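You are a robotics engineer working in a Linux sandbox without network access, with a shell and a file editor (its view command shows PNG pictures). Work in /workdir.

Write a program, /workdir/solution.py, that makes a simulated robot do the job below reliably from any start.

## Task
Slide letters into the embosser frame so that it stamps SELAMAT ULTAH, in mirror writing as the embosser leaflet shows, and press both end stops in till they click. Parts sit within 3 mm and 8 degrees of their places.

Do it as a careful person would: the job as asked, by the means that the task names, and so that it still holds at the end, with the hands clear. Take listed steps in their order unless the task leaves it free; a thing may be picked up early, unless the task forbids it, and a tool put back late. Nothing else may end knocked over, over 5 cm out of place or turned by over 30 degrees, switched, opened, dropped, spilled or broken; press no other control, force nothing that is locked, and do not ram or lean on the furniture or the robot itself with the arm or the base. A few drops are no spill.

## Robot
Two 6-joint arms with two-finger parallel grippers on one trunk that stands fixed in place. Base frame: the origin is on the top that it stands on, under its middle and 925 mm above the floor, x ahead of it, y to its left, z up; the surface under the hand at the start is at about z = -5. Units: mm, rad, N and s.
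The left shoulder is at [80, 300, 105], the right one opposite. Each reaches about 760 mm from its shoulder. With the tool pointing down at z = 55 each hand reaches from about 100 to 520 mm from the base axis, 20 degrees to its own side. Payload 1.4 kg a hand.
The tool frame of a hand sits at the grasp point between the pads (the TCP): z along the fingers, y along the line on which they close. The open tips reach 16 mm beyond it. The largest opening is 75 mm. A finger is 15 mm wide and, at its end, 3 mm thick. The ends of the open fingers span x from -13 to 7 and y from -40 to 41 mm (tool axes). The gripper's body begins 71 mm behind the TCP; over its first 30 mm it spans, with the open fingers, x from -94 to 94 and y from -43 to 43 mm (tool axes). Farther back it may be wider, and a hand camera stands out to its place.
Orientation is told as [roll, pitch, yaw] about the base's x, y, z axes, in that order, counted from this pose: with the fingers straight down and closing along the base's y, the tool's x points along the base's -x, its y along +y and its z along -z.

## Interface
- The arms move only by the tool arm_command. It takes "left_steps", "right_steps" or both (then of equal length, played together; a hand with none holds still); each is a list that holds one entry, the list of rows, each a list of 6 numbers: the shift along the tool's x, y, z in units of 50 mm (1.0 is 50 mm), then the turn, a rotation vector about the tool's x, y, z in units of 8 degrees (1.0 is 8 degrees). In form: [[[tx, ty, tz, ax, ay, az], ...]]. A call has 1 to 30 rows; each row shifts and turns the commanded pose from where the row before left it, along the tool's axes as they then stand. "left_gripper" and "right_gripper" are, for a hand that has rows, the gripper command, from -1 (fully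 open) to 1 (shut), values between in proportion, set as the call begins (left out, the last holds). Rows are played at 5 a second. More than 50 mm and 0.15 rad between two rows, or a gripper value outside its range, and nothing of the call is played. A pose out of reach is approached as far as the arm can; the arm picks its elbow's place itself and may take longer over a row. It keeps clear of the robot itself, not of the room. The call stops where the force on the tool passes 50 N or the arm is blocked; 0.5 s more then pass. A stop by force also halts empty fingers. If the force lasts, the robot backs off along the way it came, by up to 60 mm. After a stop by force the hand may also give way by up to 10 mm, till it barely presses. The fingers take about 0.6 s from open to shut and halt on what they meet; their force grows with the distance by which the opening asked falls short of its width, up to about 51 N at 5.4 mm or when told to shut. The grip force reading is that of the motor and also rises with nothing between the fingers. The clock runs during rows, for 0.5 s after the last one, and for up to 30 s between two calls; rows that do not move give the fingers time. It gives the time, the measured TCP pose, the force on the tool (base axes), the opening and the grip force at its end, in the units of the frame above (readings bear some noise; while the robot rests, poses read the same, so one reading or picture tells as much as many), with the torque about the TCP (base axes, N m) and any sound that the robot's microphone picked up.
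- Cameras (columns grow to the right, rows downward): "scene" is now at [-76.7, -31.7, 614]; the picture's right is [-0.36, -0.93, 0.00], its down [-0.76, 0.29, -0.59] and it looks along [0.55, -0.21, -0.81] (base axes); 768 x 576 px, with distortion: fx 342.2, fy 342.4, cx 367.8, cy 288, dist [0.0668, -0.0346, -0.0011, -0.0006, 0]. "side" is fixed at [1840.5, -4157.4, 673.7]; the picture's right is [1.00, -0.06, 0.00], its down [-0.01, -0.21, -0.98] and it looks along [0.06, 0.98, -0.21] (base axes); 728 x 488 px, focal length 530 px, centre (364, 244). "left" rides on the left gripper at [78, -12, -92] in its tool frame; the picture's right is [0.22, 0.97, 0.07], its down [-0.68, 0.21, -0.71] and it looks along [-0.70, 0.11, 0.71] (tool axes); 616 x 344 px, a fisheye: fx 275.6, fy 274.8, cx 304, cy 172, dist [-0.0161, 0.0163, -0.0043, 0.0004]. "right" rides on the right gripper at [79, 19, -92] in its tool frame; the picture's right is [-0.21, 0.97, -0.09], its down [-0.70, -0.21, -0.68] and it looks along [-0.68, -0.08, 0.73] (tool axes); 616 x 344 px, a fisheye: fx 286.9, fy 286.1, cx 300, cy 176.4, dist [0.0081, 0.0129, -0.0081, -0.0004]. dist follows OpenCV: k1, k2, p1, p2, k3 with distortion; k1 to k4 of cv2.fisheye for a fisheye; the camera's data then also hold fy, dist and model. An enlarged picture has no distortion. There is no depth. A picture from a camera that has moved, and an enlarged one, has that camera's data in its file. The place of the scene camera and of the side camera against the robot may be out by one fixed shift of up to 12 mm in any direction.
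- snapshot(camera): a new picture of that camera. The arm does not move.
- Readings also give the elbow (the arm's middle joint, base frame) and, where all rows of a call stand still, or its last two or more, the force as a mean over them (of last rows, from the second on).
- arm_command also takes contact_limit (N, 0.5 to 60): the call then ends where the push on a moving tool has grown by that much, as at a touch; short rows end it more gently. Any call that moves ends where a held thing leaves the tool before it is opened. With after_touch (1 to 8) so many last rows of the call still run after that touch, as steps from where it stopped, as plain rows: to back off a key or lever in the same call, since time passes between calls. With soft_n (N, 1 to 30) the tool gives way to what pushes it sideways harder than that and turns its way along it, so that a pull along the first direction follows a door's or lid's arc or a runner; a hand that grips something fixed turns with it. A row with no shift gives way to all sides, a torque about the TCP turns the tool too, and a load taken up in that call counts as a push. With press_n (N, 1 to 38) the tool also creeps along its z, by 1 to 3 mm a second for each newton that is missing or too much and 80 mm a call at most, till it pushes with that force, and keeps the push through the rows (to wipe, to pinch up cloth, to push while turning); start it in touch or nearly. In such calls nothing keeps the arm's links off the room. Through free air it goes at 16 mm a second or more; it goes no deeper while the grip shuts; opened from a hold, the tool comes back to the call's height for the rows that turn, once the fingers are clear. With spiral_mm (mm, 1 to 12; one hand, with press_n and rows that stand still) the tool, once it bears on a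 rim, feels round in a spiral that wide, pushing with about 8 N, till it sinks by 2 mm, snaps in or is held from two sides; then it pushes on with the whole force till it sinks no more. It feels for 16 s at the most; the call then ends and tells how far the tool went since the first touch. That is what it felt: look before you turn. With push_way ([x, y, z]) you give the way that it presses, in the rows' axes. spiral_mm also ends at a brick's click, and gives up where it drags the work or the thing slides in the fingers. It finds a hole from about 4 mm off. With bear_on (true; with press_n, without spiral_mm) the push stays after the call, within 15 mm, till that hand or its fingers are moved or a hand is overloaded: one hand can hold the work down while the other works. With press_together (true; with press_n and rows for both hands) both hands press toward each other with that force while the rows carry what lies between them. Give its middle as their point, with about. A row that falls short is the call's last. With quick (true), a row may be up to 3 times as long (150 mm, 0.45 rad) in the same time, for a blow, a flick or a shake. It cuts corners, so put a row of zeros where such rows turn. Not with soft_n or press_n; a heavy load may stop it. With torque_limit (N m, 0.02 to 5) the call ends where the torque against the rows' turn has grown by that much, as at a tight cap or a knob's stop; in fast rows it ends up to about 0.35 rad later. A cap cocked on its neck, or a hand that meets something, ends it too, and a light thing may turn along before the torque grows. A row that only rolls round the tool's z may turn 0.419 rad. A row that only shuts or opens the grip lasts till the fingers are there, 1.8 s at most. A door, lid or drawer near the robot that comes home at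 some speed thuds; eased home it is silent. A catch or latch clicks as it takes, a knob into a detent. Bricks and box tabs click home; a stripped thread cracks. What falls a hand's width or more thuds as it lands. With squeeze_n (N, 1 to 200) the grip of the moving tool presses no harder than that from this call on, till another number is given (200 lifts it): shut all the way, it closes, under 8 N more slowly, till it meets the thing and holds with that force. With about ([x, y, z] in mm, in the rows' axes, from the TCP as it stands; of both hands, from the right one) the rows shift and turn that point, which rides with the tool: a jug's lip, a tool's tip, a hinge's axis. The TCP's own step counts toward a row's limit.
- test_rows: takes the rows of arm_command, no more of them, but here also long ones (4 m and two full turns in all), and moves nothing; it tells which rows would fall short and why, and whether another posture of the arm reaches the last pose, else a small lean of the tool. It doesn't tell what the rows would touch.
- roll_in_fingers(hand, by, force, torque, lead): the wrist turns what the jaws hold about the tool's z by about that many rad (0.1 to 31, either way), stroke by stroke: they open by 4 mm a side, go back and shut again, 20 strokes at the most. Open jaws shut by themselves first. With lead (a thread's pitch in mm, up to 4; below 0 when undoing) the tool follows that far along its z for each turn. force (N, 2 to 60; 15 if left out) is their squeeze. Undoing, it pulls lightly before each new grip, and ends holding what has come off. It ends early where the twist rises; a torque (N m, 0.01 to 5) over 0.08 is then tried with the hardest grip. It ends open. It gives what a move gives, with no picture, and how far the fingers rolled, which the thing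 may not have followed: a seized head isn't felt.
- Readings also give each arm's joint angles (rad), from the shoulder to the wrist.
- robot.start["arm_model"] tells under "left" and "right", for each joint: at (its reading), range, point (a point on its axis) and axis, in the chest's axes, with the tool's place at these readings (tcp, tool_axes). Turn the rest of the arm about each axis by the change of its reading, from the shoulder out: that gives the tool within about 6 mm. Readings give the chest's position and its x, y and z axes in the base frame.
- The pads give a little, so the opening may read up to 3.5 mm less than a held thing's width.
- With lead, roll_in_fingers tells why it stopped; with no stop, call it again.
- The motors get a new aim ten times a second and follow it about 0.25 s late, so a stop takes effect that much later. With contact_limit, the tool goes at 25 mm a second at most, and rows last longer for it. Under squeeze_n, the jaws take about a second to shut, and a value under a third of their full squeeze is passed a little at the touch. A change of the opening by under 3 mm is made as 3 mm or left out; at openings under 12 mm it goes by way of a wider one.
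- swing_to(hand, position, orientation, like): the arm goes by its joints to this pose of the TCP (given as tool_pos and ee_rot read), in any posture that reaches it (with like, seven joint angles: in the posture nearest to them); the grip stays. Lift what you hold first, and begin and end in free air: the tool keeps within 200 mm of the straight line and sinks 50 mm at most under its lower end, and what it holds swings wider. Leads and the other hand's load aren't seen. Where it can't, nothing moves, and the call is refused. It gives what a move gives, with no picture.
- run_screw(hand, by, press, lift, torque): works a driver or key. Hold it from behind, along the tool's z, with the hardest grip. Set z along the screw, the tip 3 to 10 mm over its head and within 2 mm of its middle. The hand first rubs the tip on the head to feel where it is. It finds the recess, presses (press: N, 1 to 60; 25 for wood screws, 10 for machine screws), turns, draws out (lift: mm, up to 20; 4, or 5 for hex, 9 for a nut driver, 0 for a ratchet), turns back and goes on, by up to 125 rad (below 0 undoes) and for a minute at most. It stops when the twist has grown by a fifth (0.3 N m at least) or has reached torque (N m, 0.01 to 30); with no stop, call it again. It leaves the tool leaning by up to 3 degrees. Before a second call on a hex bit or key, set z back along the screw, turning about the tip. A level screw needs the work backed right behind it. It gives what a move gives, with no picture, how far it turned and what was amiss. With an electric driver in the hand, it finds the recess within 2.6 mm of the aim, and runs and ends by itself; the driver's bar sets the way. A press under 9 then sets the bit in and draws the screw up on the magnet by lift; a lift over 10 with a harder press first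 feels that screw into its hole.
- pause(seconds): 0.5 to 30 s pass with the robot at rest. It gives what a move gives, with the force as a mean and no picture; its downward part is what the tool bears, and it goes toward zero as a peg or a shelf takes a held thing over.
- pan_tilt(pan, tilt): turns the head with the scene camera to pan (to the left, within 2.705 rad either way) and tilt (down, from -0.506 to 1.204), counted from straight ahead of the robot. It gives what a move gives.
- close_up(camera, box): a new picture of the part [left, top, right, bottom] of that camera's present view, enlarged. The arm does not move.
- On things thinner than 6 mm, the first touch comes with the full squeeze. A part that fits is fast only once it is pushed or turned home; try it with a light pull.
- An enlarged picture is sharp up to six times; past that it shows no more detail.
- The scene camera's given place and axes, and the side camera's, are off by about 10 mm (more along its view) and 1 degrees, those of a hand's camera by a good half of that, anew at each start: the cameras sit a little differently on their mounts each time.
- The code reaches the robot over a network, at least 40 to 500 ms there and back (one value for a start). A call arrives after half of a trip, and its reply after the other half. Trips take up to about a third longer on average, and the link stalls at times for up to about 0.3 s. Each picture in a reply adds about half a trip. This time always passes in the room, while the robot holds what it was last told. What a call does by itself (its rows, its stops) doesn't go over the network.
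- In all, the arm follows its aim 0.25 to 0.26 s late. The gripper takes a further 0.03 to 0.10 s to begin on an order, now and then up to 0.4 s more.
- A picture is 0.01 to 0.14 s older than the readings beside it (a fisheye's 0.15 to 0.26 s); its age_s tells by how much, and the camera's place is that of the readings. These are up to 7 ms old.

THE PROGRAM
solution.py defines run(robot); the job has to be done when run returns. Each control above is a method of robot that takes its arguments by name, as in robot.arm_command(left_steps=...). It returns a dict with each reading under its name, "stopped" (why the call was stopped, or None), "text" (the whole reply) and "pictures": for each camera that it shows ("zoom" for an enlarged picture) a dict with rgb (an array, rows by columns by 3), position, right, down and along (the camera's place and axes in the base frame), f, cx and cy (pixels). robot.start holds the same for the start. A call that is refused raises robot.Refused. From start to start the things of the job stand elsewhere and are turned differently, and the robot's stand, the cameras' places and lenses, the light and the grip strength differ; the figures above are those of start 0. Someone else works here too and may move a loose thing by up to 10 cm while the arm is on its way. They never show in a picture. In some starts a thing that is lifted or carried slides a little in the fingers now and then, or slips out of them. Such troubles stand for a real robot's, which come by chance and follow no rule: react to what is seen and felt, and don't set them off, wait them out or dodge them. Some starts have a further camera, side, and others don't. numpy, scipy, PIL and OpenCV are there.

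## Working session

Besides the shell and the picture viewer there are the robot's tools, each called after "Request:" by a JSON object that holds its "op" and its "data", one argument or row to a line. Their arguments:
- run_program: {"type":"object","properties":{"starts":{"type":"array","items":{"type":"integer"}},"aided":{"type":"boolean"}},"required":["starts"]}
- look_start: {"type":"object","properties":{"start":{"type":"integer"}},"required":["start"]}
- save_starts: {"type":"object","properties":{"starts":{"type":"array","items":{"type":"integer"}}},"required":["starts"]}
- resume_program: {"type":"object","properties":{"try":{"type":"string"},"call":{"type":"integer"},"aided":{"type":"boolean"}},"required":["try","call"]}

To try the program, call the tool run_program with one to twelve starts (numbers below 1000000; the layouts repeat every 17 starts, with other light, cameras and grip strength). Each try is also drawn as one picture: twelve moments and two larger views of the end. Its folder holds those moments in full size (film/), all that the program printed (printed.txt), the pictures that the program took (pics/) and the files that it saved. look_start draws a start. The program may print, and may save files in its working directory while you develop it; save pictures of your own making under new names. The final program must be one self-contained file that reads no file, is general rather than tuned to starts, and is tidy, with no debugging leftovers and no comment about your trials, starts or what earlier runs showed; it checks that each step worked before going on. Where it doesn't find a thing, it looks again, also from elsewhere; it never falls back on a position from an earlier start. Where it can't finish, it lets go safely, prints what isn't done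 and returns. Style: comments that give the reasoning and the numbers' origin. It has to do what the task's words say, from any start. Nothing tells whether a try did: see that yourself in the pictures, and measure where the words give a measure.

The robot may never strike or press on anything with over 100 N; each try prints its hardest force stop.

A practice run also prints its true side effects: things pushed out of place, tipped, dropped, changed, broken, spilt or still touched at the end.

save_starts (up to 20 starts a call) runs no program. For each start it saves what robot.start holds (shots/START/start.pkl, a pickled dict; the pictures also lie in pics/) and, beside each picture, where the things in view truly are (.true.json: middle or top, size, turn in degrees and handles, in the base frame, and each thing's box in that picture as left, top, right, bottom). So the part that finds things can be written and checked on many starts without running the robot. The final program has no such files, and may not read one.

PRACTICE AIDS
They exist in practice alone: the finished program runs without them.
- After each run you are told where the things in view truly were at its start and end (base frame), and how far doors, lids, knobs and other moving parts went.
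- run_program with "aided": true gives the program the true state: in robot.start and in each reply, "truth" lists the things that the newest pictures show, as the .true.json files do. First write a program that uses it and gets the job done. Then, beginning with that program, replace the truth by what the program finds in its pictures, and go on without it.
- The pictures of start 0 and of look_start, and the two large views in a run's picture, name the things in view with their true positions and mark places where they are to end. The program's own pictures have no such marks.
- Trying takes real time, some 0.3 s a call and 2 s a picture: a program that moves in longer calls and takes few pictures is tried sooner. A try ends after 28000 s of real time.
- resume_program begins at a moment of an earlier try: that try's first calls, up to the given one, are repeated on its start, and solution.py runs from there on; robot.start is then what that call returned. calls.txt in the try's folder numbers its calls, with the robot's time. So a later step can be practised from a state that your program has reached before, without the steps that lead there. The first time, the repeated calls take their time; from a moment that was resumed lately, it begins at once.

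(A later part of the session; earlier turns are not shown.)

```bash
cd /workdir/dev && cat src/p5_parts.py src/p6_plan.py
```

```text
# ---------------------------------------------------------------------------------------------
# Finding the loose parts
# ---------------------------------------------------------------------------------------------

class Part:
    def __init__(self, kind, pose, board):
        self.kind, self.pose, self.solid = kind, pose, board.solids[kind]
        self.size = body_of(kind) * board.scale

    @property
    def middle(self):
        return apply(self.pose, [0, 0, self.size[Z] / 2])

    @property
    def upright(self):
        return self.pose[Z, Z] > 0.9


def resting_poses(kind, board):
    """The ways in which a part can lie on a level face, upright first, each with its middle over
    the origin, and with the yaw after which it looks the same again."""
    solid = board.solids[kind]
    if kind == STOP:
        turns = [(np.eye(4), np.pi), (turn(Y, np.pi / 2), np.pi), (turn(X, np.pi / 2), np.pi)]
    else:
        # On its front or back, a tile rests on the rim of its foot and the top edge of its body.
        rim, height = ((TILE_FOOT - TILE_BODY) * board.scale)[1:] * [0.5, -1]
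        turns = [(np.eye(4), np.pi), (turn(Y, np.pi / 2), 2 * np.pi),
                 (turn(X, np.pi / 2 + np.arctan2(rim, height)), 2 * np.pi)]
    poses = []
    for turned, period in turns:
        pose = turned @ shift(z=-body_of(kind)[Z] * board.scale[Z] / 2)
        poses.append((shift(z=-apply(pose, solid.corners)[:, Z].min()) @ pose, period))
    return poses


def spot_parts(picture, board, known, on_table):
    """The places at which a wide picture shows something of a part's size, other than the known
    parts: on the board, and if asked on the table round it."""
    camera, cell, board_colour = picture.camera, 2.0, picture.arm.board_colour
    things = [(board.holder, board.seat)] + [(part.solid, part.pose) for part in known]
    hidden = picture.behind_hand() | picture.cover([(solid, inv(camera) @ pose) for solid, pose in things], 4)
    reach = np.arange(-300, 301, cell)
    points = level_table(camera[X, 3] + reach, camera[Y, 3] + reach, board.top + TILE_BODY[Z] * board.scale[Z] / 2)
    colours, shown = picture.colours(points, hidden)
    rays = points - place_of(camera)
    beyond = board.beyond_edge(points + rays * (board.top - points[..., 2:]) / rays[..., 2:])
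    # The blue field ends 8 mm inside the board's edge.
    odd = ~is_blue(colours, board_colour) & (beyond < -11)
    # Against rim and table a part is a small patch with sharp edges, less warm in colour than they are.
    red, blue = tints(colours, board_colour)
    warmth = cv2.blur((2 * red - blue).astype(np.float32), (2, 2))
    disc = cv2.getStructuringElement(cv2.MORPH_ELLIPSE, (23, 23))
    sharp = cv2.dilate(cv2.morphologyEx(warmth, cv2.MORPH_GRADIENT, np.ones((3, 3))), np.ones((9, 9))) > 0.2
    patch = (cv2.morphologyEx(warmth, cv2.MORPH_BLACKHAT, disc) > 0.13) & sharp | is_teal(colours, board_colour)
    odd |= (patch & (beyond >= -11) & (beyond < (130 if on_table else 25)) & ~is_blue(colours, board_colour)
            & (colours[..., 1] > 0.8 * board_colour[1]) & (apply(inv(board.leaflet), points)[..., Y] < -15)
            & (points[..., X] > picture.arm.base[X] + 50))      # ahead of the arms' base plates
    odd = cv2.morphologyEx((odd & shown).astype(np.float32), cv2.MORPH_OPEN, np.ones((3, 3)))
    # Flatter than 30 degrees, a view tells too little of where a thing is.
    density = cv2.GaussianBlur(odd, (0, 0), 8 / cell) * (unit(rays)[..., Z] < -0.5)
    places = []
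    while density.max() > 0.45:
        places.append(points[np.unravel_index(density.argmax(), density.shape)])
        density[length(points - places[-1]) < 26] = 0
    return places


def edge_maps(picture, shrink, hidden):
    """For each of twelve directions, how surely an edge runs across it near each pixel of the
    picture made smaller. What is hidden counts as half sure."""
    small = cv2.resize(picture.root, None, fx=shrink, fy=shrink, interpolation=cv2.INTER_AREA)
    along_x, along_y = (cv2.Sobel(small, cv2.CV_32F, *order) / 8 for order in ((1, 0), (0, 1)))
    whole = np.sqrt((along_x ** 2 + along_y ** 2).sum(2)) + 1e-6
    hidden = cv2.resize(hidden, small.shape[1::-1], interpolation=cv2.INTER_NEAREST)
    maps = []
    for angle in np.arange(12) * np.pi / 12:
        slope = length(along_x * np.cos(angle) + along_y * np.sin(angle))
        sure = slope ** 2 / (slope ** 2 + SURE_SLOPE ** 2) * (slope / whole) ** 10
        maps.append(cv2.GaussianBlur(np.where(hidden, 0.3, sure).astype(np.float32), (0, 0), 0.6))
    return maps


def likely_poses(picture, board, kind, place, hidden):
    """The few resting poses near a place whose edges match the picture best."""
    view = inv(picture.camera)
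    # At 1.5 pixels a mm, steps of 10 degrees leave no edge more than two pixels off.
    shrink = min(1.0, 1.5 * apply(view, place)[Z] / picture.focal)
    maps = [np.pad(each, 30, constant_values=0.3) for each in edge_maps(picture, shrink, hidden)]
    half, span = TILE_BODY[Z] * board.scale[Z] / 2, np.arange(-22, 23)
    found = []
    for number, (rest, period) in enumerate(resting_poses(kind, board)):
        for yaw in np.arange(0, period - 0.01, 10 * DEG):
            edges = Edges(picture, board.solids[kind], view @ shift(*place) @ shift(z=-half) @ turn(Z, yaw) @ rest)
            ways = (np.arctan2(edges.normals[:, 1], edges.normals[:, 0]) / np.pi * 12).round().astype(int) % 12
            corners = ((edges.pixels + 0.5) * shrink).astype(int) + 30 + span[0]
            score = sum((maps[way][v:v + len(span), u:u + len(span)] for way, (u, v) in zip(ways, corners)),
                        np.zeros((len(span), len(span)))) / (len(ways) + 10)
            v, u = np.unravel_index(score.argmax(), score.shape)
            middle = picture.pixels(apply(view, place)) + span[[u, v]] / shrink
            floor = board.floor(picture.on_level(middle, board.top + half))
            x, y, _ = picture.on_level(middle, floor + half)
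            found.append((score.max(), number, shift(x, y, floor) @ turn(Z, yaw) @ rest))
    found.sort(key=lambda each: -each[0])
    upright = next(each for each in found if each[1] == 0)
    return [upright[2]] + [each[2] for each in found[:4] if each is not upright]


def fit_resting(picture, solid, pose, hidden, reach):
    """As fit, for a part that rests on something level, in base axes."""
    camera = picture.camera
    fitted, share = fit(picture, solid, inv(camera) @ pose, hidden, [3, 3, 2.5, 0.005, 0.005, 0.15], reach,
                        inv(camera) @ shift(*place_of(pose)))
    return camera @ fitted, share


def read_letter(picture, board, pose, hidden, quarter_turns=range(4)):
    """Which letter an upright tile bears, the pose with that letter's way up, and how well it matches."""
    view = inv(picture.camera)
    across = np.linspace(-9, 9, 37) * board.scale[X]
    face = picture.pixels(apply(view @ pose, level_table(across, across, TILE_BODY[Z] * board.scale[Z])))
    shown = picture.inside(face) & (read(hidden, face) == 0)
    # Green parts the brown strokes from the cream face even where gloss makes them pale.
    green = read(picture.rgb, face)[..., 1][shown]
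    if shown.mean() < 0.6:
        return BLANK, pose, 0.0
    dark = -np.log(np.clip(green, *np.percentile(green, [15, 75])) + 4)
    found = []
    for letter, quarters in itertools.product(STROKES, quarter_turns):
        turned = pose @ turn(Z, quarters * np.pi / 2)
        strokes = read(picture.cover([(board.solids[letter], view @ turned)], 0, only=DARK), face)[shown]
        match = unit(strokes - strokes.mean()) @ unit(dark - dark.mean())
        found.append((letter, turned, match))
    return max(found, key=lambda each: each[2])


def identify(picture, board, place):
    """The part that a close-up shows near a place, or None."""
    hidden = picture.behind_hand()
    near = np.arange(-10.0, 11)
    colours, shown = picture.colours(level_table(near, near, 0.0) + place, hidden)
    kind = STOP if (is_teal(colours, picture.arm.board_colour) & shown).sum() > 0.3 * shown.sum() else BLANK
    fits = [fit_resting(picture, board.solids[kind], pose, hidden, 1.5)
            for pose in likely_poses(picture, board, kind, place, hidden)]
    if kind == BLANK:
        letter, pose, match = read_letter(picture, board, fits[0][0], hidden)
        if match > 0.35:
            pose, share = fit_resting(picture, board.solids[letter], pose, hidden, 1.5)
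            again, _, match = read_letter(picture, board, pose, hidden)
            if again == letter and match > 0.68 and share > 0.4:
                return Part(letter, pose, board)
    # The sides of a stop are nearly alike, and one that is still on the board has hardly tumbled.
    favour = 0.1 * (board.beyond_edge(place) < 0)
    pose, share = max(fits, key=lambda each: each[1] + favour * each[0][Z, Z])
    part = Part(kind, pose, board)
    # A few edges of anything would fit a plain block, so all of it has to be in view, and in its colour.
    whole = picture.inside(picture.pixels(apply(inv(picture.camera) @ pose, part.solid.corners))).all()
    colours, shown = picture.colours(level_table(near, near, 0.0) * 0.7 + part.middle, hidden)
    cream = (colours[..., 0] > 0.5 * picture.arm.board_colour[0]) & ~is_blue(colours, picture.arm.board_colour)
    if share > 0.55 and whole and (kind == STOP or not part.upright and (cream & shown).mean() > 0.55):
        return part
    return None


def still_lying(picture, board, part):
    """A lying part as a close-up shows it, if it is still as it was. The flat view from a tilted
    hand will do for that, but often not to tell on which side the part lies."""
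    if part.upright:
        return None
    view = inv(picture.camera)
    pose, share = locate(picture, part.solid, view @ part.pose, picture.behind_hand(), [3, 3, 2, 0.005, 0.005, 0.1],
                         view @ shift(*part.middle))
    return Part(part.kind, picture.camera @ pose, board) if share > 0.6 else None


# ---------------------------------------------------------------------------------------------
# Planning
#
# A grip is the tool's pose in a part's axes. To go into the frame a part is held across the
# channel, with the fingertips just above the lips. Where no arm can take a part that way and
# also reach the frame, it is first put down elsewhere, turned as needed, or stood up.
# ---------------------------------------------------------------------------------------------

HOVER = 25.0                    # a grasp begins and ends this far above the part, where the camera sees all of it
GRIP_HEIGHT = 11.0              # of the fingertips on an upright part, nominal: 4 mm above the channel's lips
OPENING_MARGIN = 11.0           # the fingers open this much wider than a part
# The hand is a cone of about 45 degrees round its fingertips, which limits its tilt.
MAX_TILT = 35 * DEG

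# tool is the pose at which the part is grasped; release is where to put it down, if not in the frame.
Plan = namedtuple("Plan", "cost part arm tool grip release", defaults=[None] * 5)


def hand_points(gap):
    """Points on the hand's outside in tool axes, and the extra margin that each should keep."""
    lines = []
    for side in (-1, 1):
        tip, middle, root = ([np.array([x, side * (gap / 2 + outer), z]) for x in (back, front)]
                             for z, back, front, _, outer in FINGER)
        # A finger's back runs out to the rim of the gripper's body.
        lines += [tuple(tip), *zip(tip, middle), *zip(middle, root), (tip[0], np.array([-94, side * gap / 2, -60]))]
    fingers = np.vstack([sample_lines(lines, 7.0)[0], *lines[::6]])
    # The gripper's body as the task gives it; behind that the camera's bracket and the wrist.
    body = np.vstack([np.stack(grid(np.linspace(-94, 94, 9), np.linspace(-43, 43, 5), [-71.0]), 1),
                      np.stack(grid([-94.0, 110], [-50.0, 0, 50], [-105.0, -135]), 1),
                      np.stack(grid([-90.0, 0], [-45.0, 45], [-210.0]), 1)])
    return np.vstack([fingers, body]), np.r_[np.zeros(len(fingers)), np.full(len(body), 5.0)]


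def box(pose, x, y, z):
    """An obstacle that spans these ranges in a pose's axes, as its middle's pose and half its size."""
    ranges = np.array([x, y, z], float)
    return pose @ shift(*ranges.mean(1)), np.abs(np.diff(ranges)[:, 0]) / 2


def width_in(part, grip):
    return np.abs(grip[:3, Y]) @ part.size


def grips_for(part, closings, tilts, height):
    """Grips that close along each of these directions of the part, with the hand tilted toward its
    camera by each of these angles and the fingers' lowest corner at this height above the floor."""
    # Toward a tile's letter, the fingers keep off the rims of its foot when it lies on its side.
    aim = np.array([0, 0, part.size[Z] * (0.5 if part.kind == STOP else 0.65)])
    tips = np.array([(x, 0, FINGER[0][0]) for x in FINGER[0][1:3]])
    grips = []
    for closing, tilt in itertools.product(closings, tilts):
        up = unit(part.pose[Z, :3] - (part.pose[Z, :3] @ closing) * closing)
        grip = np.eye(4)
        grip[:3, :3] = np.stack([np.cross(closing, -up), closing, -up], 1)
        grip = grip @ turn(Y, -tilt)
        grip[:3, 3] = aim - apply(grip, PAD_MIDDLE)
        grip[:3, 3] += up * (height + (part.solid.corners @ up).min() - (apply(grip, tips) @ up).min())
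        grips.append(grip)
    return np.array(grips)


class Planner:
    def __init__(self, board, arms, loose):
        self.board, self.arms, self.loose = board, arms, loose
        self.failed = []        # plans that didn't work out

    def obstacles(self, arm, without):
        board, world = self.board, np.eye(4)
        (frame_x, frame_y), (holder_x, holder_y) = FRAME_HALF * board.scale[X], HOLDER_HALF * board.scale[X]
        boxes = [box(world, (-2000, 2000), (-2000, 2000), (-500, board.table)),
                 box(board.middle, (-board.half[X], board.half[X]), (-board.half[Y], board.half[Y]), (-100, 0)),
                 box(board.seat, (-holder_x, holder_x), (-holder_y, holder_y), (-100, HOLDER_TOP * board.scale[Z])),
                 box(board.seat, (-frame_x, frame_x), (-frame_y, frame_y), (-100, FILLED_TOP * board.scale[Z])),
                 box(board.leaflet, (-330, 330), (0, 300), (-50, 330)),
                 box(world, (-100, 65), (-65, 65), (-100, 700))]        # the scene camera's post
        for other in self.arms:
            base = shift(*(other.base + other.errors[6:9])[:2])
            boxes.append(box(base, (-100, 40), (-110, 110), (-100, 20)))
            # The other arm is parked, with its hand in front of its base; the robot keeps 25 mm off it.
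            boxes.append(box(base, (-100, 50), (-50, 50), (-100, 150)) if other is arm
                         else box(base, (-200, 270), (-90, 90), (80, 600)))
            # Bottles and boxes may stand beyond the board's ends, outside the arms' own lanes.
            side = np.sign(other.base[Y])
            end = max(side * board.middle[Y, 3] + board.half[X] + 75, 380)
            boxes.append(box(world, (-2000, 2000), (side * end, side * 2000), (-100, 400)))
        for part in self.loose:
            if part is not without:
                low, high = part.solid.corners.min(0), part.solid.corners.max(0)
                boxes.append(box(part.pose, *zip(low, high)))
        return boxes

    def distance(self, arm, points, without=None):
        """From points to the nearest obstacle."""
        return np.min([(np.abs((points - place_of(pose)) @ pose[:3, :3]) - half).max(-1)
                       for pose, half in self.obstacles(arm, without)], 0)

    def clearance(self, arm, tools, gap, without=None):
        points, margins = hand_points(gap)
        return (self.distance(arm, apply(tools, points), without) - margins).min(-1)

    def cost(self, arm, tools, gap, without=None, lifted=False):
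        """How awkward it is to come down to these tool poses; infinite where it can't be done."""
        hovers = shift(z=HOVER) @ tools
        leeway = np.minimum(arm.leeway(tools), arm.leeway(hovers))
        clear = np.zeros(leeway.shape)
        clear[leeway > 0] = self.clearance(arm, (hovers if lifted else tools)[leeway > 0], gap, without)
        cost = 10 * np.maximum(0.2 - leeway, 0) + 0.5 * np.maximum(5 - clear, 0)
        return np.where((leeway > 0) & (clear > 1), cost, np.inf)

    def frame_grips(self, part, places):
        """For each arm, the grips on an upright part with which it reaches these poses in the frame:
        as they are at the grasp, as they count at the frame, and their costs."""
        tilts = np.arange(-8, 29, 4) * DEG
        grips = grips_for(part, [np.eye(3)[Y], -np.eye(3)[Y]], tilts, GRIP_HEIGHT * self.board.scale[Z])
        # At 12 degrees the wrist is right above the part, so a push doesn't bend it aside; with
        # less, the camera has a steeper view of the frame.
        tilt_cost = np.tile(((tilts - 4 * DEG) / (16 * DEG)) ** 2, 2)
        for arm in self.arms:
            tools = np.array(places)[:, None] @ grips
            costs = self.cost(arm, tools, part.size[Y], lifted=True).max(0)
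            # The joints need some leeway to press, and the gripper's body has to clear the set letters.
            good = (costs < 1.0) & (tools[..., Z, Z] < -np.cos(32 * DEG)).all(0)
            for yaw in (0, np.pi) if part.kind in SAME_HALF_TURNED else (0,):
                yield arm, turn(Z, yaw) @ grips[good], grips[good], (costs + tilt_cost)[good]

    def direct(self, part, places):
        """The best way to take a part straight to these poses in the frame."""
        best = Plan(np.inf)
        for arm, at_grasp, grips, costs in self.frame_grips(part, places) if part.upright else ():
            tools = part.pose @ at_grasp
            costs = costs + self.cost(arm, tools, part.size[Y] + OPENING_MARGIN, part) + self.reluctance(arm, tools)
            if costs.min(initial=np.inf) < best.cost:
                best = Plan(costs.min(), part, arm, tools[costs.argmin()], grips[costs.argmin()])
        return best

    def reluctance(self, arm, tools):
        """A cost for grasps like those that have failed, and a small one for leaving the arm's
        present posture, so that equal plans don't take turns."""
        hovers = arm.joints_for(shift(z=HOVER) @ tools)
        failures = sum(np.abs(hovers - arm.joints_for(shift(z=HOVER) @ plan.tool)).max(-1) < 0.25
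                       for plan in self.failed if plan.arm is arm)
        return 3 * failures + 0.7 * np.minimum(np.abs(hovers - arm.joints).max(-1) / 0.3, 1)

    def free_spots(self, part):
        """Some places on the board with room round them, the nearer to the robot's midline the better."""
        board = self.board
        x, y = grid(*(np.arange(45 - half, half - 45, 10) for half in board.half))
        spots = apply(board.middle, np.stack([x, y, 0 * x], 1))
        room = (np.abs(apply(inv(board.seat), spots)[:, :2]) - HOLDER_HALF * board.scale[X]).max(1)
        for other in self.loose:
            if other is not part:
                room = np.minimum(room, length(spots - place_of(other.pose)) - 15)
        merit = np.minimum(room, 45) - 0.12 * length(spots[:, :2] - [300, 0]) - 100 * (room < 24)
        chosen = []
        for _ in range(10):
            chosen.append(spots[merit.argmax()])
            merit[length(spots - chosen[-1]) < 45] = -np.inf
        return np.array(chosen)

    @staticmethod
    def loose_grips(part, tilts):
        """Grips on any two opposite faces of a part that stand about upright."""
        closings = [way for way in (*np.eye(3), *-np.eye(3)) if abs(part.pose[Z, :3] @ way) < 0.35]
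        return grips_for(part, closings, tilts, part.size[Z] / 2 if part.upright else 6.0)

    def raising_grips(self, part):
        """The grips with which a lying part can be stood up: tilted as far as can be toward its top."""
        grips = self.loose_grips(part, [-MAX_TILT, MAX_TILT])
        return grips[(np.abs(grips[:, Z, Y]) < 0.5) & (grips[:, Z, Z] < -0.2)]

    def indirect(self, part, places):
        """The best way to put a part down so that it is a step nearer to going into the frame."""
        spots = shift(*self.free_spots(part).T)[:, None] @ turn(Z, np.arange(0, 360, 20) * DEG)
        spots = spots.reshape(-1, 4, 4)
        standing = Part(part.kind, np.eye(4), self.board)
        gap = part.size.max() + OPENING_MARGIN

        def resting(turned):
            middle = apply(turned, [0, 0, part.size[Z] / 2])
            return spots @ shift(*-middle[:2], -apply(turned, part.solid.corners)[:, Z].min()) @ turned

        def next_cost(poses, choices):
            costs = [(extra + self.cost(arm, poses[:, None] @ grips, gap, part)).min(1, initial=np.inf)
                     for arm, grips, _, extra in choices]
            # Where no next step is in reach, coming nearer to the middle is a step too.
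            return np.minimum(np.min(costs, 0), 8 + length(place_of(poses)[:, :2] - [300, 0]) / 50)

        to_frame = next_cost(spots, self.frame_grips(standing, places))
        grips = self.loose_grips(part, np.linspace(-MAX_TILT, MAX_TILT, 11))
        if part.upright:
            options = [(grips, lambda _: spots, to_frame)]
        else:
            def raised(grip):
                # Tilted as far the other way, the hand leaves it within 35 degrees of upright,
                # from where it falls onto its foot.
                tilt = np.arctan2(grip[Z, X], -grip[Z, Z])
                return resting(grip @ turn(Y, np.sign(tilt) * MAX_TILT - tilt) @ inv(grip))

            lying, raising = resting(part.pose), self.raising_grips(part)
            options = [(raising, raised, to_frame),
                       (grips, lambda _: lying, 14 + next_cost(lying, [(arm, raising, None, 0) for arm in self.arms]))]
        best = Plan(np.inf)
        for arm, (grips, releases_for, later) in itertools.product(self.arms, options):
            tools = part.pose @ grips
            gaps = [width_in(part, grip) + OPENING_MARGIN for grip in grips]
            picks = np.array([self.cost(arm, tool[None], opening, part)[0] for tool, opening in zip(tools, gaps)])
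            picks += self.reluctance(arm, tools) + 4 * (1 + tools[:, Z, Z]) + np.abs(grips[:, Z, Y])
            for k in np.argsort(picks)[:12]:
                if picks[k] + later.min() < best.cost:
                    releases = releases_for(grips[k])
                    costs = picks[k] + self.cost(arm, releases @ grips[k], gaps[k], part) + later
                    if costs.min() < best.cost:
                        best = Plan(costs.min(), part, arm, tools[k], grips[k], releases[costs.argmin()])
        return best

    def pusher(self, start, end):
        """The arm, and the tool's pose from the point of touch, for the shut fingers to push along
        the x of two poses from one to the other. Only their tips may touch, as a tile that is
        pushed high up tips and jams."""
        yaws, leans, rolls = grid(np.arange(0, 360, 30) * DEG, np.arange(0, 29, 4) * DEG, np.arange(-8, 25, 8) * DEG)
        tools = turn(X, rolls) @ turn(Y, -leans) @ turn(Z, yaws) @ FINGERS_DOWN
        tips, shanks = (apply(tools, [(x, y, z) for x in (back, front) for y in (-outer, outer)])
                        for z, back, front, _, outer in FINGER[:2])
        lead = tips[..., X].max(1)
        touching = tips[..., X] > lead[:, None] - 0.5
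        touch = (tips * touching[..., None]).sum(1) / touching.sum(1)[:, None]
        lowest = tips[..., Z].min(1)
        tools = shift(-lead, -touch[:, Y], -lowest) @ tools
        good = (shanks[..., X].max(1) < lead - 0.8) & (tools[:, Z, Z] < -np.cos(30 * DEG))
        tools, own_cost = tools[good], (0.3 * (touch[:, Z] - lowest) + 5 * (1 + tools[:, Z, Z]))[good]
        costs = np.array([self.cost(arm, np.array([start, end])[:, None] @ tools, 0, lifted=True).max(0) + own_cost
                          + 0.3 * np.abs(arm.joints_for(start @ tools) - arm.joints).max(1)
                          + length(place_of(arm.tool) - place_of(start)) / 300 for arm in self.arms])
        which, best = np.unravel_index(costs.argmin(), costs.shape)
        if np.isinf(costs.min()):
            raise Trouble("no arm reaches along the channel")
        return self.arms[which], tools[best]

    def route(self, arm, goal):
        """A path for the joints to a goal, with the hand and what it holds above the filled frame."""
        board = self.board
        # A held part hangs up to 12 mm under the fingertips; 14 mm more allow for the arm's lag.
        height = board.top + FILLED_TOP * board.scale[Z] + 26
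        points = hand_points(arm.gap)[0]
        share = np.linspace(0, 1, 25)[:, None]
        routes = []
        # Folding the arm on the way keeps the hand off the leaflet; stretching it, off the robot.
        for fold in (0, 0.15, -0.15, 0.3, -0.3, 0.5):
            path = arm.joints + share * (goal - arm.joints) + 4 * share * (1 - share) * fold * np.array([0, -1, 1.3, -0.3, 0, 0])
            for _ in range(4):
                # Leaning the shoulder back lifts the hand without taking any joint nearer to its end.
                tools = arm.true_pose(path)
                low = np.maximum(height - apply(tools, points)[..., Z].min(1), 0)
                path[:, 1] -= low / np.maximum(length(place_of(tools) - arm.base), 150)
            path = np.clip(path, JOINT_LOW, JOINT_HIGH)
            routes.append((min(self.clearance(arm, arm.true_pose(path[2:-2]), arm.gap).min(), 12), path))
            if routes[-1][0] >= 12:
                break
        path = np.vstack([arm.joints, max(routes, key=lambda each: each[0])[1], goal])
        # Rows of at most 30 mm and 0.12 rad, shorter at both ends so that the soft arm doesn't overshoot.
        tools = arm.true_pose(path)
        steps = np.array([to_step(step) for step in inv(tools[:-1]) @ tools[1:]])
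        rows = np.r_[0, np.cumsum(np.maximum(length(steps[:, :3]) / 30, length(steps[:, 3:]) / 0.12)
                                  * np.r_[2, np.ones(len(steps) - 2), 2] + 1e-6)]
        marks = np.linspace(0, rows[-1], int(rows[-1]) + 2)[1:]
        return list(np.stack([np.interp(marks, rows, joint) for joint in path.T], 1))
```

```bash
cd /workdir/dev && cat src/p7_job.py src/p8_set.py
```

```text
# ---------------------------------------------------------------------------------------------
# Fetching parts
# ---------------------------------------------------------------------------------------------

# Tool poses for the right arm, mirrored for the left, as x, y, z, yaw and tilt in degrees. They lie
# between the arms' lanes, which is free at any start, and vary each joint enough to calibrate it.
SURVEY = [(300, -250, 130, -40, 0), (370, -200, 110, 30, 10), (300, -150, 130, 115, 0), (340, -50, 110, 80, 18),
          (250, -50, 130, 35, 0), (370, -80, 115, -10, 12)]
PARKED = (215, -300, 128, 0, 0)


def posture(arm, x, y, z, yaw, tilt):
    side = -np.sign(arm.base[Y])
    pose = shift(x, side * y, z) @ turn(Z, side * yaw * DEG) @ FINGERS_DOWN @ turn(Y, -tilt * DEG)
    return np.clip(arm.solve(pose), JOINT_LOW, JOINT_HIGH)


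def survey(arm, raised):
    """Calibrates an arm's camera, takes it over the board, raised by so much, and parks it. Returns the pictures."""
    arm.find_command()
    mounted = arm.calibrate_mount()
    pictures = [arm.look_around()]
    for view in (*np.add(SURVEY, [0, 0, raised, 0, 0]), PARKED):
        goal = posture(arm, *view)
        arm.follow(list(np.linspace(arm.joints, goal, int(np.abs(goal - arm.joints).max() / 0.11) + 2)[1:]), rest=2)
        mounted = mounted or arm.calibrate_mount()
        pictures.append(arm.look_around())
    if not mounted:
        raise Trouble(f"the {arm.name} camera doesn't show its fingers")
    return pictures


class Bench:
    """Keeps track of the loose parts and fetches them. One arm works at a time; the other is parked."""

    def __init__(self, board, arms):
        self.board, self.arms, self.loose = board, arms, []
        self.planner = Planner(board, arms, self.loose)
        self.working, self.searches = None, 0
        self.latest = self.carried = None       # plans: the one last made, and that of what the hand holds

    def travel(self, arm, joints):
        if self.working is not arm:
            self.park()
        self.working, joints = arm, np.clip(joints, JOINT_LOW, JOINT_HIGH)
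        step = to_step(inv(arm.tool) @ arm.true_pose(joints))
        if length(step[:3]) < 20 and length(step[3:]) < 0.25:
            arm.move(arm.true_pose(joints))
        else:
            arm.follow(self.planner.route(arm, joints), rest=2)

    def park(self):
        if self.working:
            self.travel(self.working, posture(self.working, *PARKED))
        self.working = None

    def step_aside(self, arm):
        """Raises and turns a hand a little, for another view of what is under it."""
        tools = shift(z=10) @ arm.tool @ turn(Z, np.array([0.4, -0.4, 0]))
        good = (arm.leeway(tools) > 0) & (self.planner.clearance(arm, tools, arm.gap) > 8)
        arm.move(tools[good.argmax() if good.any() else -1], rest=2)

    def note(self, part):
        """Enters a part just seen, in place of whatever was believed to be there."""
        self.loose[:] = [other for other in self.loose
                         if length(other.middle - part.middle) > (25 if other.kind == part.kind else 15)] + [part]

    def forget(self, part):
        self.loose[:] = [other for other in self.loose if other is not part]

    def scan(self, arm, on_table):
        """Identifies all that is new in the view of a hand."""
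        wide = arm.look_around()
        eye, new = place_of(wide.camera), []
        for place in spot_parts(wide, self.board, self.loose, on_table)[:14]:
            if all(length(np.cross(part.middle - eye, unit(place - eye))) > 18 for part in new):
                part = identify(arm.look_at(place, 100), self.board, place)
                if part:
                    new.append(part)
                    self.note(part)

    def view_of(self, point, yaw):
        """The nearer arm, and a posture in which its camera looks down on a point, turned by about
        this yaw from the arm's heading."""
        arm = min(self.arms, key=lambda each: length(point - each.base))
        heading = np.arctan2(*(point - arm.base)[1::-1])
        radii, heights, yaws, tilts = grid(np.arange(180, 560, 30), [100, 128], yaw * np.array([0, 0.5, 1]),
                                           np.arange(0, 31, 10) * DEG)
        tools = (shift(*arm.base[:2]) @ turn(Z, heading) @ shift(radii, 0, heights) @ turn(Z, yaws)
                 @ FINGERS_DOWN @ turn(Y, -tilts))
        # The best view is 15 degrees ahead of the tool's z, well clear of the fingers.
        rays = unit(apply(inv(tools), point) - place_of(arm.mount))
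        costs = (length(rays - [-0.26, 0, 0.97]) + 0.3 * np.abs(yaws - yaw) + 0.5 * tilts - heights / 500
                 + np.interp(arm.leeway(tools), [0, 0.06], [0.15, 0], left=10)
                 + np.maximum(15 - self.planner.clearance(arm, tools, arm.gap), 0))
        return arm, arm.joints_for(tools[costs.argmin()])

    def search(self, wanted):
        """Looks the board over until the wanted parts are known. Each search looks from other sides
        than the last. The first takes in all of the board, the others also the table round it."""
        yaw, spread = ((0.0, 0.55), (0.0, 1.05), (1.3, 0.9), (-1.3, 0.9))[self.searches % 4]
        views = [(x, y * spread) for k, x in enumerate((0.8, 0.27, -0.27, -0.8)) for y in ((-1, 1), (1, -1))[k % 2]]
        if self.working and self.working.base[Y] > 0:
            views.reverse()
        self.searches += 1
        for view in views:
            known = Counter(part.kind for part in self.loose)
            if self.searches > 1 and sum((Counter(wanted) - known).values()) <= known[BLANK]:
                return
            arm, joints = self.view_of(apply(self.board.middle, [*(view * self.board.half), 0]), yaw)
            self.travel(arm, joints)
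            self.scan(arm, on_table=self.searches > 1)

    def plan(self, kind, places):
        """The next move toward having a part of this kind at these poses in the frame."""
        while self.searches < 10:
            # A tile on its side may be the missing letter.
            for sought in (kind,) if kind == STOP else (kind, BLANK):
                parts = [part for part in self.loose if part.kind == sought]
                best = min([self.planner.direct(part, places) for part in parts] + [Plan(np.inf)], key=lambda plan: plan.cost)
                if best.cost > 4:
                    for plan in (self.planner.indirect(part, places) for part in parts):
                        best = plan if plan.cost + 3 * (best.release is None) < best.cost else best
                if best.arm:
                    return best
            self.loose[:] = [part for part in self.loose if part.kind not in (kind, BLANK)]
            self.search([kind])
        raise Trouble(f"no {kind} is to be found within reach")

    def fetch(self, kind, places):
        """Picks up a part so that it can go to these poses. Returns the plan by which it is held."""
        seen = None
        for _ in range(20):
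            plan = self.latest = self.plan(kind, places)
            arm, hover = plan.arm, shift(z=HOVER) @ plan.tool
            step = to_step(inv(arm.tool) @ hover)
            if plan.part is not seen or length(step[:3]) > 15 or length(step[3:]) > 0.2:
                # The part may have been moved since it was seen, so the grasp is planned anew on a last look.
                self.travel(arm, arm.joints_for(hover))
                arm.set_gap(width_in(plan.part, plan.grip) + OPENING_MARGIN)
                seen = self.look_again(arm, plan.part)
                if not seen:
                    self.planner.failed.append(plan)
                continue
            seen = None
            plan = self.pick(plan)
            if plan.release is None:
                return plan
            self.put_down(plan)
        raise Trouble(f"the {kind} can't be brought into a grip for the frame")

    def look_again(self, arm, part):
        """Replaces what is believed of a part by what is seen in its place. Returns that, if anything."""
        self.forget(part)
        picture = arm.look_at(part.middle, 100)
        seen = still_lying(picture, self.board, part) or identify(picture, self.board, part.middle)
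        if seen:
            self.note(seen)
        else:
            self.scan(arm, on_table=True)
        return seen

    def pick(self, plan):
        """Grasps and lifts a part. Returns the plan with the grip as it came out."""
        arm, width = plan.arm, width_in(plan.part, plan.grip)
        hover = shift(z=HOVER) @ plan.tool
        if length(place_of(arm.tool) - place_of(hover)) > 4:
            arm.move(hover)
        arm.settle(plan.tool, 2.0, 1.0)
        # The closing fingers centre and square the part, so only a miss along the pads remains.
        miss = from_step(to_step(inv(plan.tool) @ arm.tool) * [1, 0, 1, 0, 1, 0])
        self.forget(plan.part)
        self.carried = plan._replace(tool=plan.tool @ miss, grip=plan.grip @ miss)
        arm.set_gap(0)
        arm.rise(HOVER)
        if not width - 5 < arm.gap < width + 4:
            raise Trouble(f"the fingers hold {arm.gap:.1f} mm, not the {plan.part.kind}'s {width:.1f}")
        return self.carried

    @staticmethod
    def in_hand(picture, plan, sunk=-1.0):
        """The grip in which a part is truly held, or None if it isn't seen near the planned one.
        It can only slide and turn along the pads. Its lowest sunk mm may be hidden."""
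        tool = inv(plan.arm.mount)
        # The pads give by 0.6 mm each.
        held = plan.part.solid.above(sunk).among([(fingers_solid(width_in(plan.part, plan.grip) + 1.2), plan.grip)])
        pose, share = locate(picture, held, tool @ inv(plan.grip), None, [2, 0.5, 2, 0.015, 0.03, 0.015],
                             tool @ shift(*PAD_MIDDLE))
        return inv(pose) @ tool if share > 0.4 else None

    def release(self):
        plan, self.carried = self.carried, None
        plan.arm.let_go(plan.arm.gap + OPENING_MARGIN)
        plan.arm.rise(HOVER)

    def put_down(self, plan):
        arm, corners = plan.arm, plan.part.solid.corners
        tool = plan.release @ plan.grip
        self.travel(arm, arm.joints_for(shift(z=HOVER) @ tool))
        grip = self.in_hand(arm.look(FINGERTIPS, 0.35), plan)
        held = inv(plan.grip if grip is None else grip)
        tool = shift(z=apply(plan.release, corners)[:, Z].min() - apply(tool @ held, corners)[:, Z].min()) @ tool
        arm.move(tool, speed=60, free=False)
        self.release()
        self.look_again(arm, Part(plan.part.kind, tool @ held, self.board))

    def take_back(self, plan):
        """Takes a part from where the fingers have left it, and puts it down where it came from."""
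        self.travel(plan.arm, plan.arm.joints_for(shift(z=HOVER) @ plan.tool))
        plan.arm.set_gap(width_in(plan.part, plan.grip) + OPENING_MARGIN)
        self.put_down(self.pick(plan))

    def recover(self):
        """After a trouble: frees the working hand, puts what it still holds back, and looks round."""
        arm, plan = self.working, self.carried
        if arm is None:
            return
        if self.latest:
            self.planner.failed.append(self.latest)
        arm.find_command()
        if apply(arm.tool, FINGERTIPS)[Z] < self.board.top + FILLED_TOP * self.board.scale[Z] + 15:
            arm.rise(HOVER)
        if plan and arm.holding:
            self.put_down(plan if plan.release is not None else plan._replace(release=plan.tool @ inv(plan.grip)))
        self.carried = None
        self.scan(arm, on_table=True)


# ---------------------------------------------------------------------------------------------
# Setting the parts in the frame
# ---------------------------------------------------------------------------------------------

# Leaning like this, a part dips its near left corner about 3 mm into the pocket before its
# underside meets the far rim or a lip.
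LEAN = turn(Y, -7 * DEG) @ turn(X, 10 * DEG)


class Slot:
    """A part's way along a channel, from the pocket to its home, as poses in the frame's axes."""

    def __init__(self, board, row, number, kind):
        self.kind, self.solid = kind, board.solids[kind]
        self.pocket = board.in_channel(row, ROW_START[row] + POCKET[X] / 2)
        self.home = self.pocket if kind == STOP else board.in_channel(row, ROW_END[row] - TILE_BODY[X] * (number + 0.5))
        self.way = (self.home - self.pocket)[X, 3]
        self.short = self.way       # how much of that way the part still has to go

    @property
    def now(self):
        return self.home @ shift(-self.short)


class Setter:
    """Puts parts into the frame. The frame has 2 mm of play in its seat and each posture bends an
    arm differently, so it is sighted anew for each step."""

    def __init__(self, arms):
        self.arms, self.filled = arms, []
        self.board = self.bench = None

    def get_bearings(self):
        """Finds the board, the frame and the loose parts, and calibrates the arms on them."""
        if self.bench:
            self.bench.park()
        for raised in (0, 25, 50):
            try:
                self.board = Board([picture for arm in self.arms for picture in survey(arm, raised)], self.arms)
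                break
            except Trouble as trouble:
                print(f"Looking again: {trouble}.")
        else:
            raise Trouble("the embosser frame isn't to be found")
        self.bench = Bench(self.board, self.arms)
        self.bench.search([])

    def withdraw(self):
        """Puts down whatever is held and takes the hands clear."""
        for _ in range(3 if self.bench else 0):
            try:
                if self.bench.carried or not all(arm.command_known for arm in self.arms):
                    self.bench.recover()
                self.bench.park()
                return
            except Trouble as trouble:
                print(f"On withdrawing: {trouble}.")

    @property
    def depth(self):
        return CHANNEL_DEPTH * self.board.scale[Z]

    # Looking

    def find_frame(self, picture, solid, pose):
        """The frame's pose as a picture shows it, past the set parts and one more at this pose;
        None if it isn't seen."""
        board, view = self.board, inv(picture.camera)
        # Letters have play in their channels and only hide; an end stop sits tight and counts as part of the frame.
        letters = [(slot.solid, view @ board.frame @ slot.home) for slot in self.filled if slot.kind != STOP]
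        stops = [(TEAL, apply(slot.home, slot.solid.corners)) for slot in self.filled if slot.kind == STOP]
        hidden = picture.behind_hand() | picture.cover([(solid, view @ pose), *letters], picture.focal / 50)
        frame, share = locate(picture, frame_solid(board.scale, stops), view @ board.frame, hidden,
                              [3, 3, 2, 0.006, 0.006, 0.008])
        return picture.camera @ frame if share > 0.6 else None

    def find_in_channel(self, picture, frame, slot):
        """How far short of its home a part stands on the channel's floor; None if it isn't seen there."""
        view = inv(picture.camera) @ frame @ slot.now
        upper = slot.solid.above(self.depth + 1).among([(other.solid, inv(slot.now) @ other.home) for other in self.filled
                                                        if length(place_of(other.home - slot.now)) < 60])
        (pose, share), (_, on_rim) = (locate(picture, upper, view @ shift(z=z), picture.behind_hand(),
                                             [3, 1, 1, 0.02, 0.02, 0.05]) for z in (0, self.depth))
        # The way to the part's top is seen far better than its distance, which the floor gives.
        top = np.array([0, 0, body_of(slot.kind)[Z] * self.board.scale[Z]])
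        eye, seen = place_of(inv(view)), apply(inv(view) @ pose, top)
        x, y, _ = eye + (seen - eye) * (top - eye)[Z] / (seen - eye)[Z]
        level = (seen - top)[Z] < 0.6 * self.depth and length(to_step(inv(view) @ pose)[3:]) < 7 * DEG
        within = abs(y) < 2 and -4 < slot.short - x < slot.way + 4
        return slot.short - x if level and within and share > max(0.45, on_rim - 0.1) else None

    def sight_held(self, plan, sunk=-1.0):
        """The frame's pose, and the grip as it is now: a part may slide in the fingers."""
        picture = plan.arm.look([0, 0, 35], 0.5)
        grip = self.bench.in_hand(picture, plan, sunk) if plan.arm.holding else None
        if grip is None:
            raise Trouble(f"the {plan.part.kind} isn't in the fingers as it was grasped")
        frame = self.find_frame(picture, plan.part.solid, picture.tool @ inv(grip))
        if frame is None:
            raise Trouble("the frame isn't seen in its place")
        return frame, grip

    def sight_part(self, arm, slot):
        """Notes where a part stands in its channel, and returns the frame's pose."""
        for again in range(3):
            if again:
                self.bench.step_aside(arm)
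            picture = arm.look_at(apply(self.board.frame @ slot.now, [0, 0, 10]), 150)
            frame = self.find_frame(picture, slot.solid, self.board.frame @ slot.now)
            short = None if frame is None else self.find_in_channel(picture, frame, slot)
            if short is not None:
                slot.short = short
                return frame
        raise Trouble(f"the {slot.kind} isn't seen standing in the channel")

    # Handling

    def drop_in(self, plan, pocket):
        """Stands the held part in a pocket. The arm can't hit half a millimetre, so the part is
        dipped in leaning, drawn into the pocket's near left corner, and righted as it goes down.
        Returns the plan by which it could be taken back."""
        arm, depth = plan.arm, self.depth
        # It comes down 4 mm to the left, clear of the letter beside an end stop's pocket.
        above = pocket @ shift(-4, 4, depth + 7) @ LEAN
        self.bench.travel(arm, arm.joints_for(shift(z=16) @ self.board.frame @ above @ plan.grip))
        frame, grip = self.sight_held(plan)

        def tool(x, y, z, lean=np.eye(4), force=(0, 0, 0)):
            return arm.pressing(frame @ pocket @ shift(x, y, z) @ lean @ grip, frame[:3, :3] @ force)

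        for _ in range(5):
            arm.move(frame @ above @ grip, speed=50)
            frame, grip = self.sight_held(plan)
            # Its middle is about level with the rim at the touch; 3 mm more make sure of that.
            arm.move(tool(4, 4, depth + 6, LEAN), tool(4, 4, depth - 3, LEAN), speed=30, free=False)
            touch = (inv(frame @ pocket) @ arm.tool @ inv(grip))[Z, 3]
            # The whole board slides from about 5 N on, so these pushes stay well under that.
            arm.move(tool(-1, 2, touch, LEAN, (-1.5, -0.5, -0.3)), tool(-1, 0, touch, LEAN, (-1, -1.5, -0.3)),
                     tool(-1, 0, touch - 3.5, force=(-0.7, -0.7, -0.3)), tool(0, 0, 0, force=(-0.3, -0.3, -3)),
                     tool(0, 0, 0, force=(0, 0, -1)), speed=30, free=False)
            frame, grip = self.sight_held(plan, sunk=depth + 1)
            held = place_of(inv(frame @ pocket) @ arm.tool @ inv(grip))
            ray = unit(place_of(inv(frame @ pocket) @ arm.tool @ arm.mount) - held)
            # Its distance from the camera is less sure than the way to it, and counts half.
            height = (held - 0.5 * (held @ ray) * ray)[Z]
            if abs(held[X]) < 5 and abs(held[Y]) < 1.8 and height < 0.58 * depth or arm.heard_click:
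                back = plan._replace(tool=arm.tool, grip=grip, release=plan.tool @ inv(plan.grip))
                self.bench.release()
                return back
            arm.rise(4.0)
        raise Trouble(f"the {plan.part.kind} doesn't go into the pocket")

    def slide(self, slot):
        """Pushes a tile home with the shut fingertips. Held in the fingers it would wedge under
        the lips, as the soft wrist gives way."""
        behind = slot.home @ shift(-TILE_BODY[X] * self.board.scale[X] / 2, 0, self.depth + 4)

        def tool(short, up=0.0):
            return frame @ behind @ shift(-short, 0, up) @ pusher

        for _ in range(4):
            frame = self.board.frame
            arm, pusher = self.bench.planner.pusher(frame @ behind @ shift(-slot.short - 8), frame @ behind)
            self.bench.travel(arm, arm.joints_for(tool(slot.short + 8, HOVER)))
            arm.set_gap(0)
            frame = self.sight_part(arm, slot)
            arm.move(tool(slot.short + 8, HOVER / 2), rest=0, free=False)
            arm.settle(tool(slot.short + 7), 3.0, 1.5)
            # In stages, so that a tile that sticks is noticed before the board is dragged along.
            for goal in np.linspace(slot.short, 0, int(abs(slot.short) / 25) + 2)[1:]:
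                arm.move(tool(goal), speed=60, rest=0, free=False)
                slot.short = min(slot.short, -(inv(frame @ behind) @ arm.tool @ inv(pusher))[X, 3])
                if slot.short > goal + 8:
                    break
            arm.move(arm.pressing(tool(slot.short), 1.5 * frame[:3, X]), speed=30, free=False)
            arm.move(tool(slot.short + 6), tool(slot.short + 10, HOVER), speed=60, free=False)
            self.sight_part(arm, slot)
            if slot.short < 1.3:
                return
        raise Trouble(f"the {slot.kind} sticks {slot.short:.0f} mm short of its place")

    def press(self, plan, slot):
        """Presses the end stop that stands in its pocket home with the shut fingertips, till it clicks."""
        arm = plan.arm
        self.bench.travel(arm, arm.joints_for(shift(z=HOVER) @ plan.tool))
        arm.set_gap(0)
        stop = self.sight_part(arm, slot) @ slot.home
        tool = stop @ plan.grip
        corner = min(apply(tool, [(x, 0, FINGER[0][0]) for x in FINGER[0][1:3]]), key=lambda point: point[Z])
        tool = shift(*apply(stop, [0, 0, plan.part.size[Z]]) - corner) @ tool
        arm.settle(shift(z=6) @ tool, 2.0, 2.0)
        arm.move(shift(z=-1) @ tool, speed=30, free=False)
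        touch = arm.tool
        # Push fits take up to about 25 N; the robot stops at 50. An easy one clicks as it is dropped in.
        for force in (12, 22, 32, 42):
            arm.move(arm.pressing(touch, [0, 0, -force]), speed=50, rest=2, free=False)
            if arm.heard_click:
                break
        arm.move(touch, shift(z=HOVER) @ touch, speed=60, free=False)
        if not arm.heard_click:
            raise Trouble("the end stop doesn't click")

    def fill(self, slot):
        """Brings a part home, taking up after each trouble from where things then stand."""
        back, failures = None, 0
        self.bench.planner.failed.clear()
        for attempt in range(9):
            try:
                if attempt:
                    self.bench.recover()
                if attempt in (4, 7):
                    self.get_bearings()
                if back and failures > 1 and slot.short > slot.way - 5:
                    # Twice it has neither left the pocket nor clicked, so it doesn't stand in there properly.
                    plan, back = back, None
                    self.bench.take_back(plan)
                if not back:
                    pocket = self.board.frame @ slot.pocket
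                    plan = self.bench.fetch(slot.kind, [pocket, pocket @ LEAN])
                    plan.arm.heard_click, slot.short = False, slot.way
                    back, failures = self.drop_in(plan, slot.pocket), 0
                if slot.kind == STOP:
                    self.press(back, slot)
                else:
                    self.slide(slot)
                self.filled.append(slot)
                return
            except Trouble as trouble:
                print(f"Trying again: {trouble}.")
                failures += 1
        raise Trouble(f"the {slot.kind} can't be set")


def run(robot):
    setter = Setter([Arm(robot, name) for name in ("right", "left")])
    steps = [(row, number, kind) for row, word in enumerate(ROWS) for number, kind in enumerate((*word, STOP))]
    try:
        setter.get_bearings()
        for step in steps:
            setter.fill(Slot(setter.board, *step))
    except Trouble as trouble:
        print(f"Giving up: {trouble}.")
    setter.withdraw()
    missing = [f"{kind} of {ROWS[row]}" for row, _, kind in steps[len(setter.filled):]]
    print("Not done: " + ", ".join(missing) if missing else "All letters are set and both end stops have clicked.")
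```

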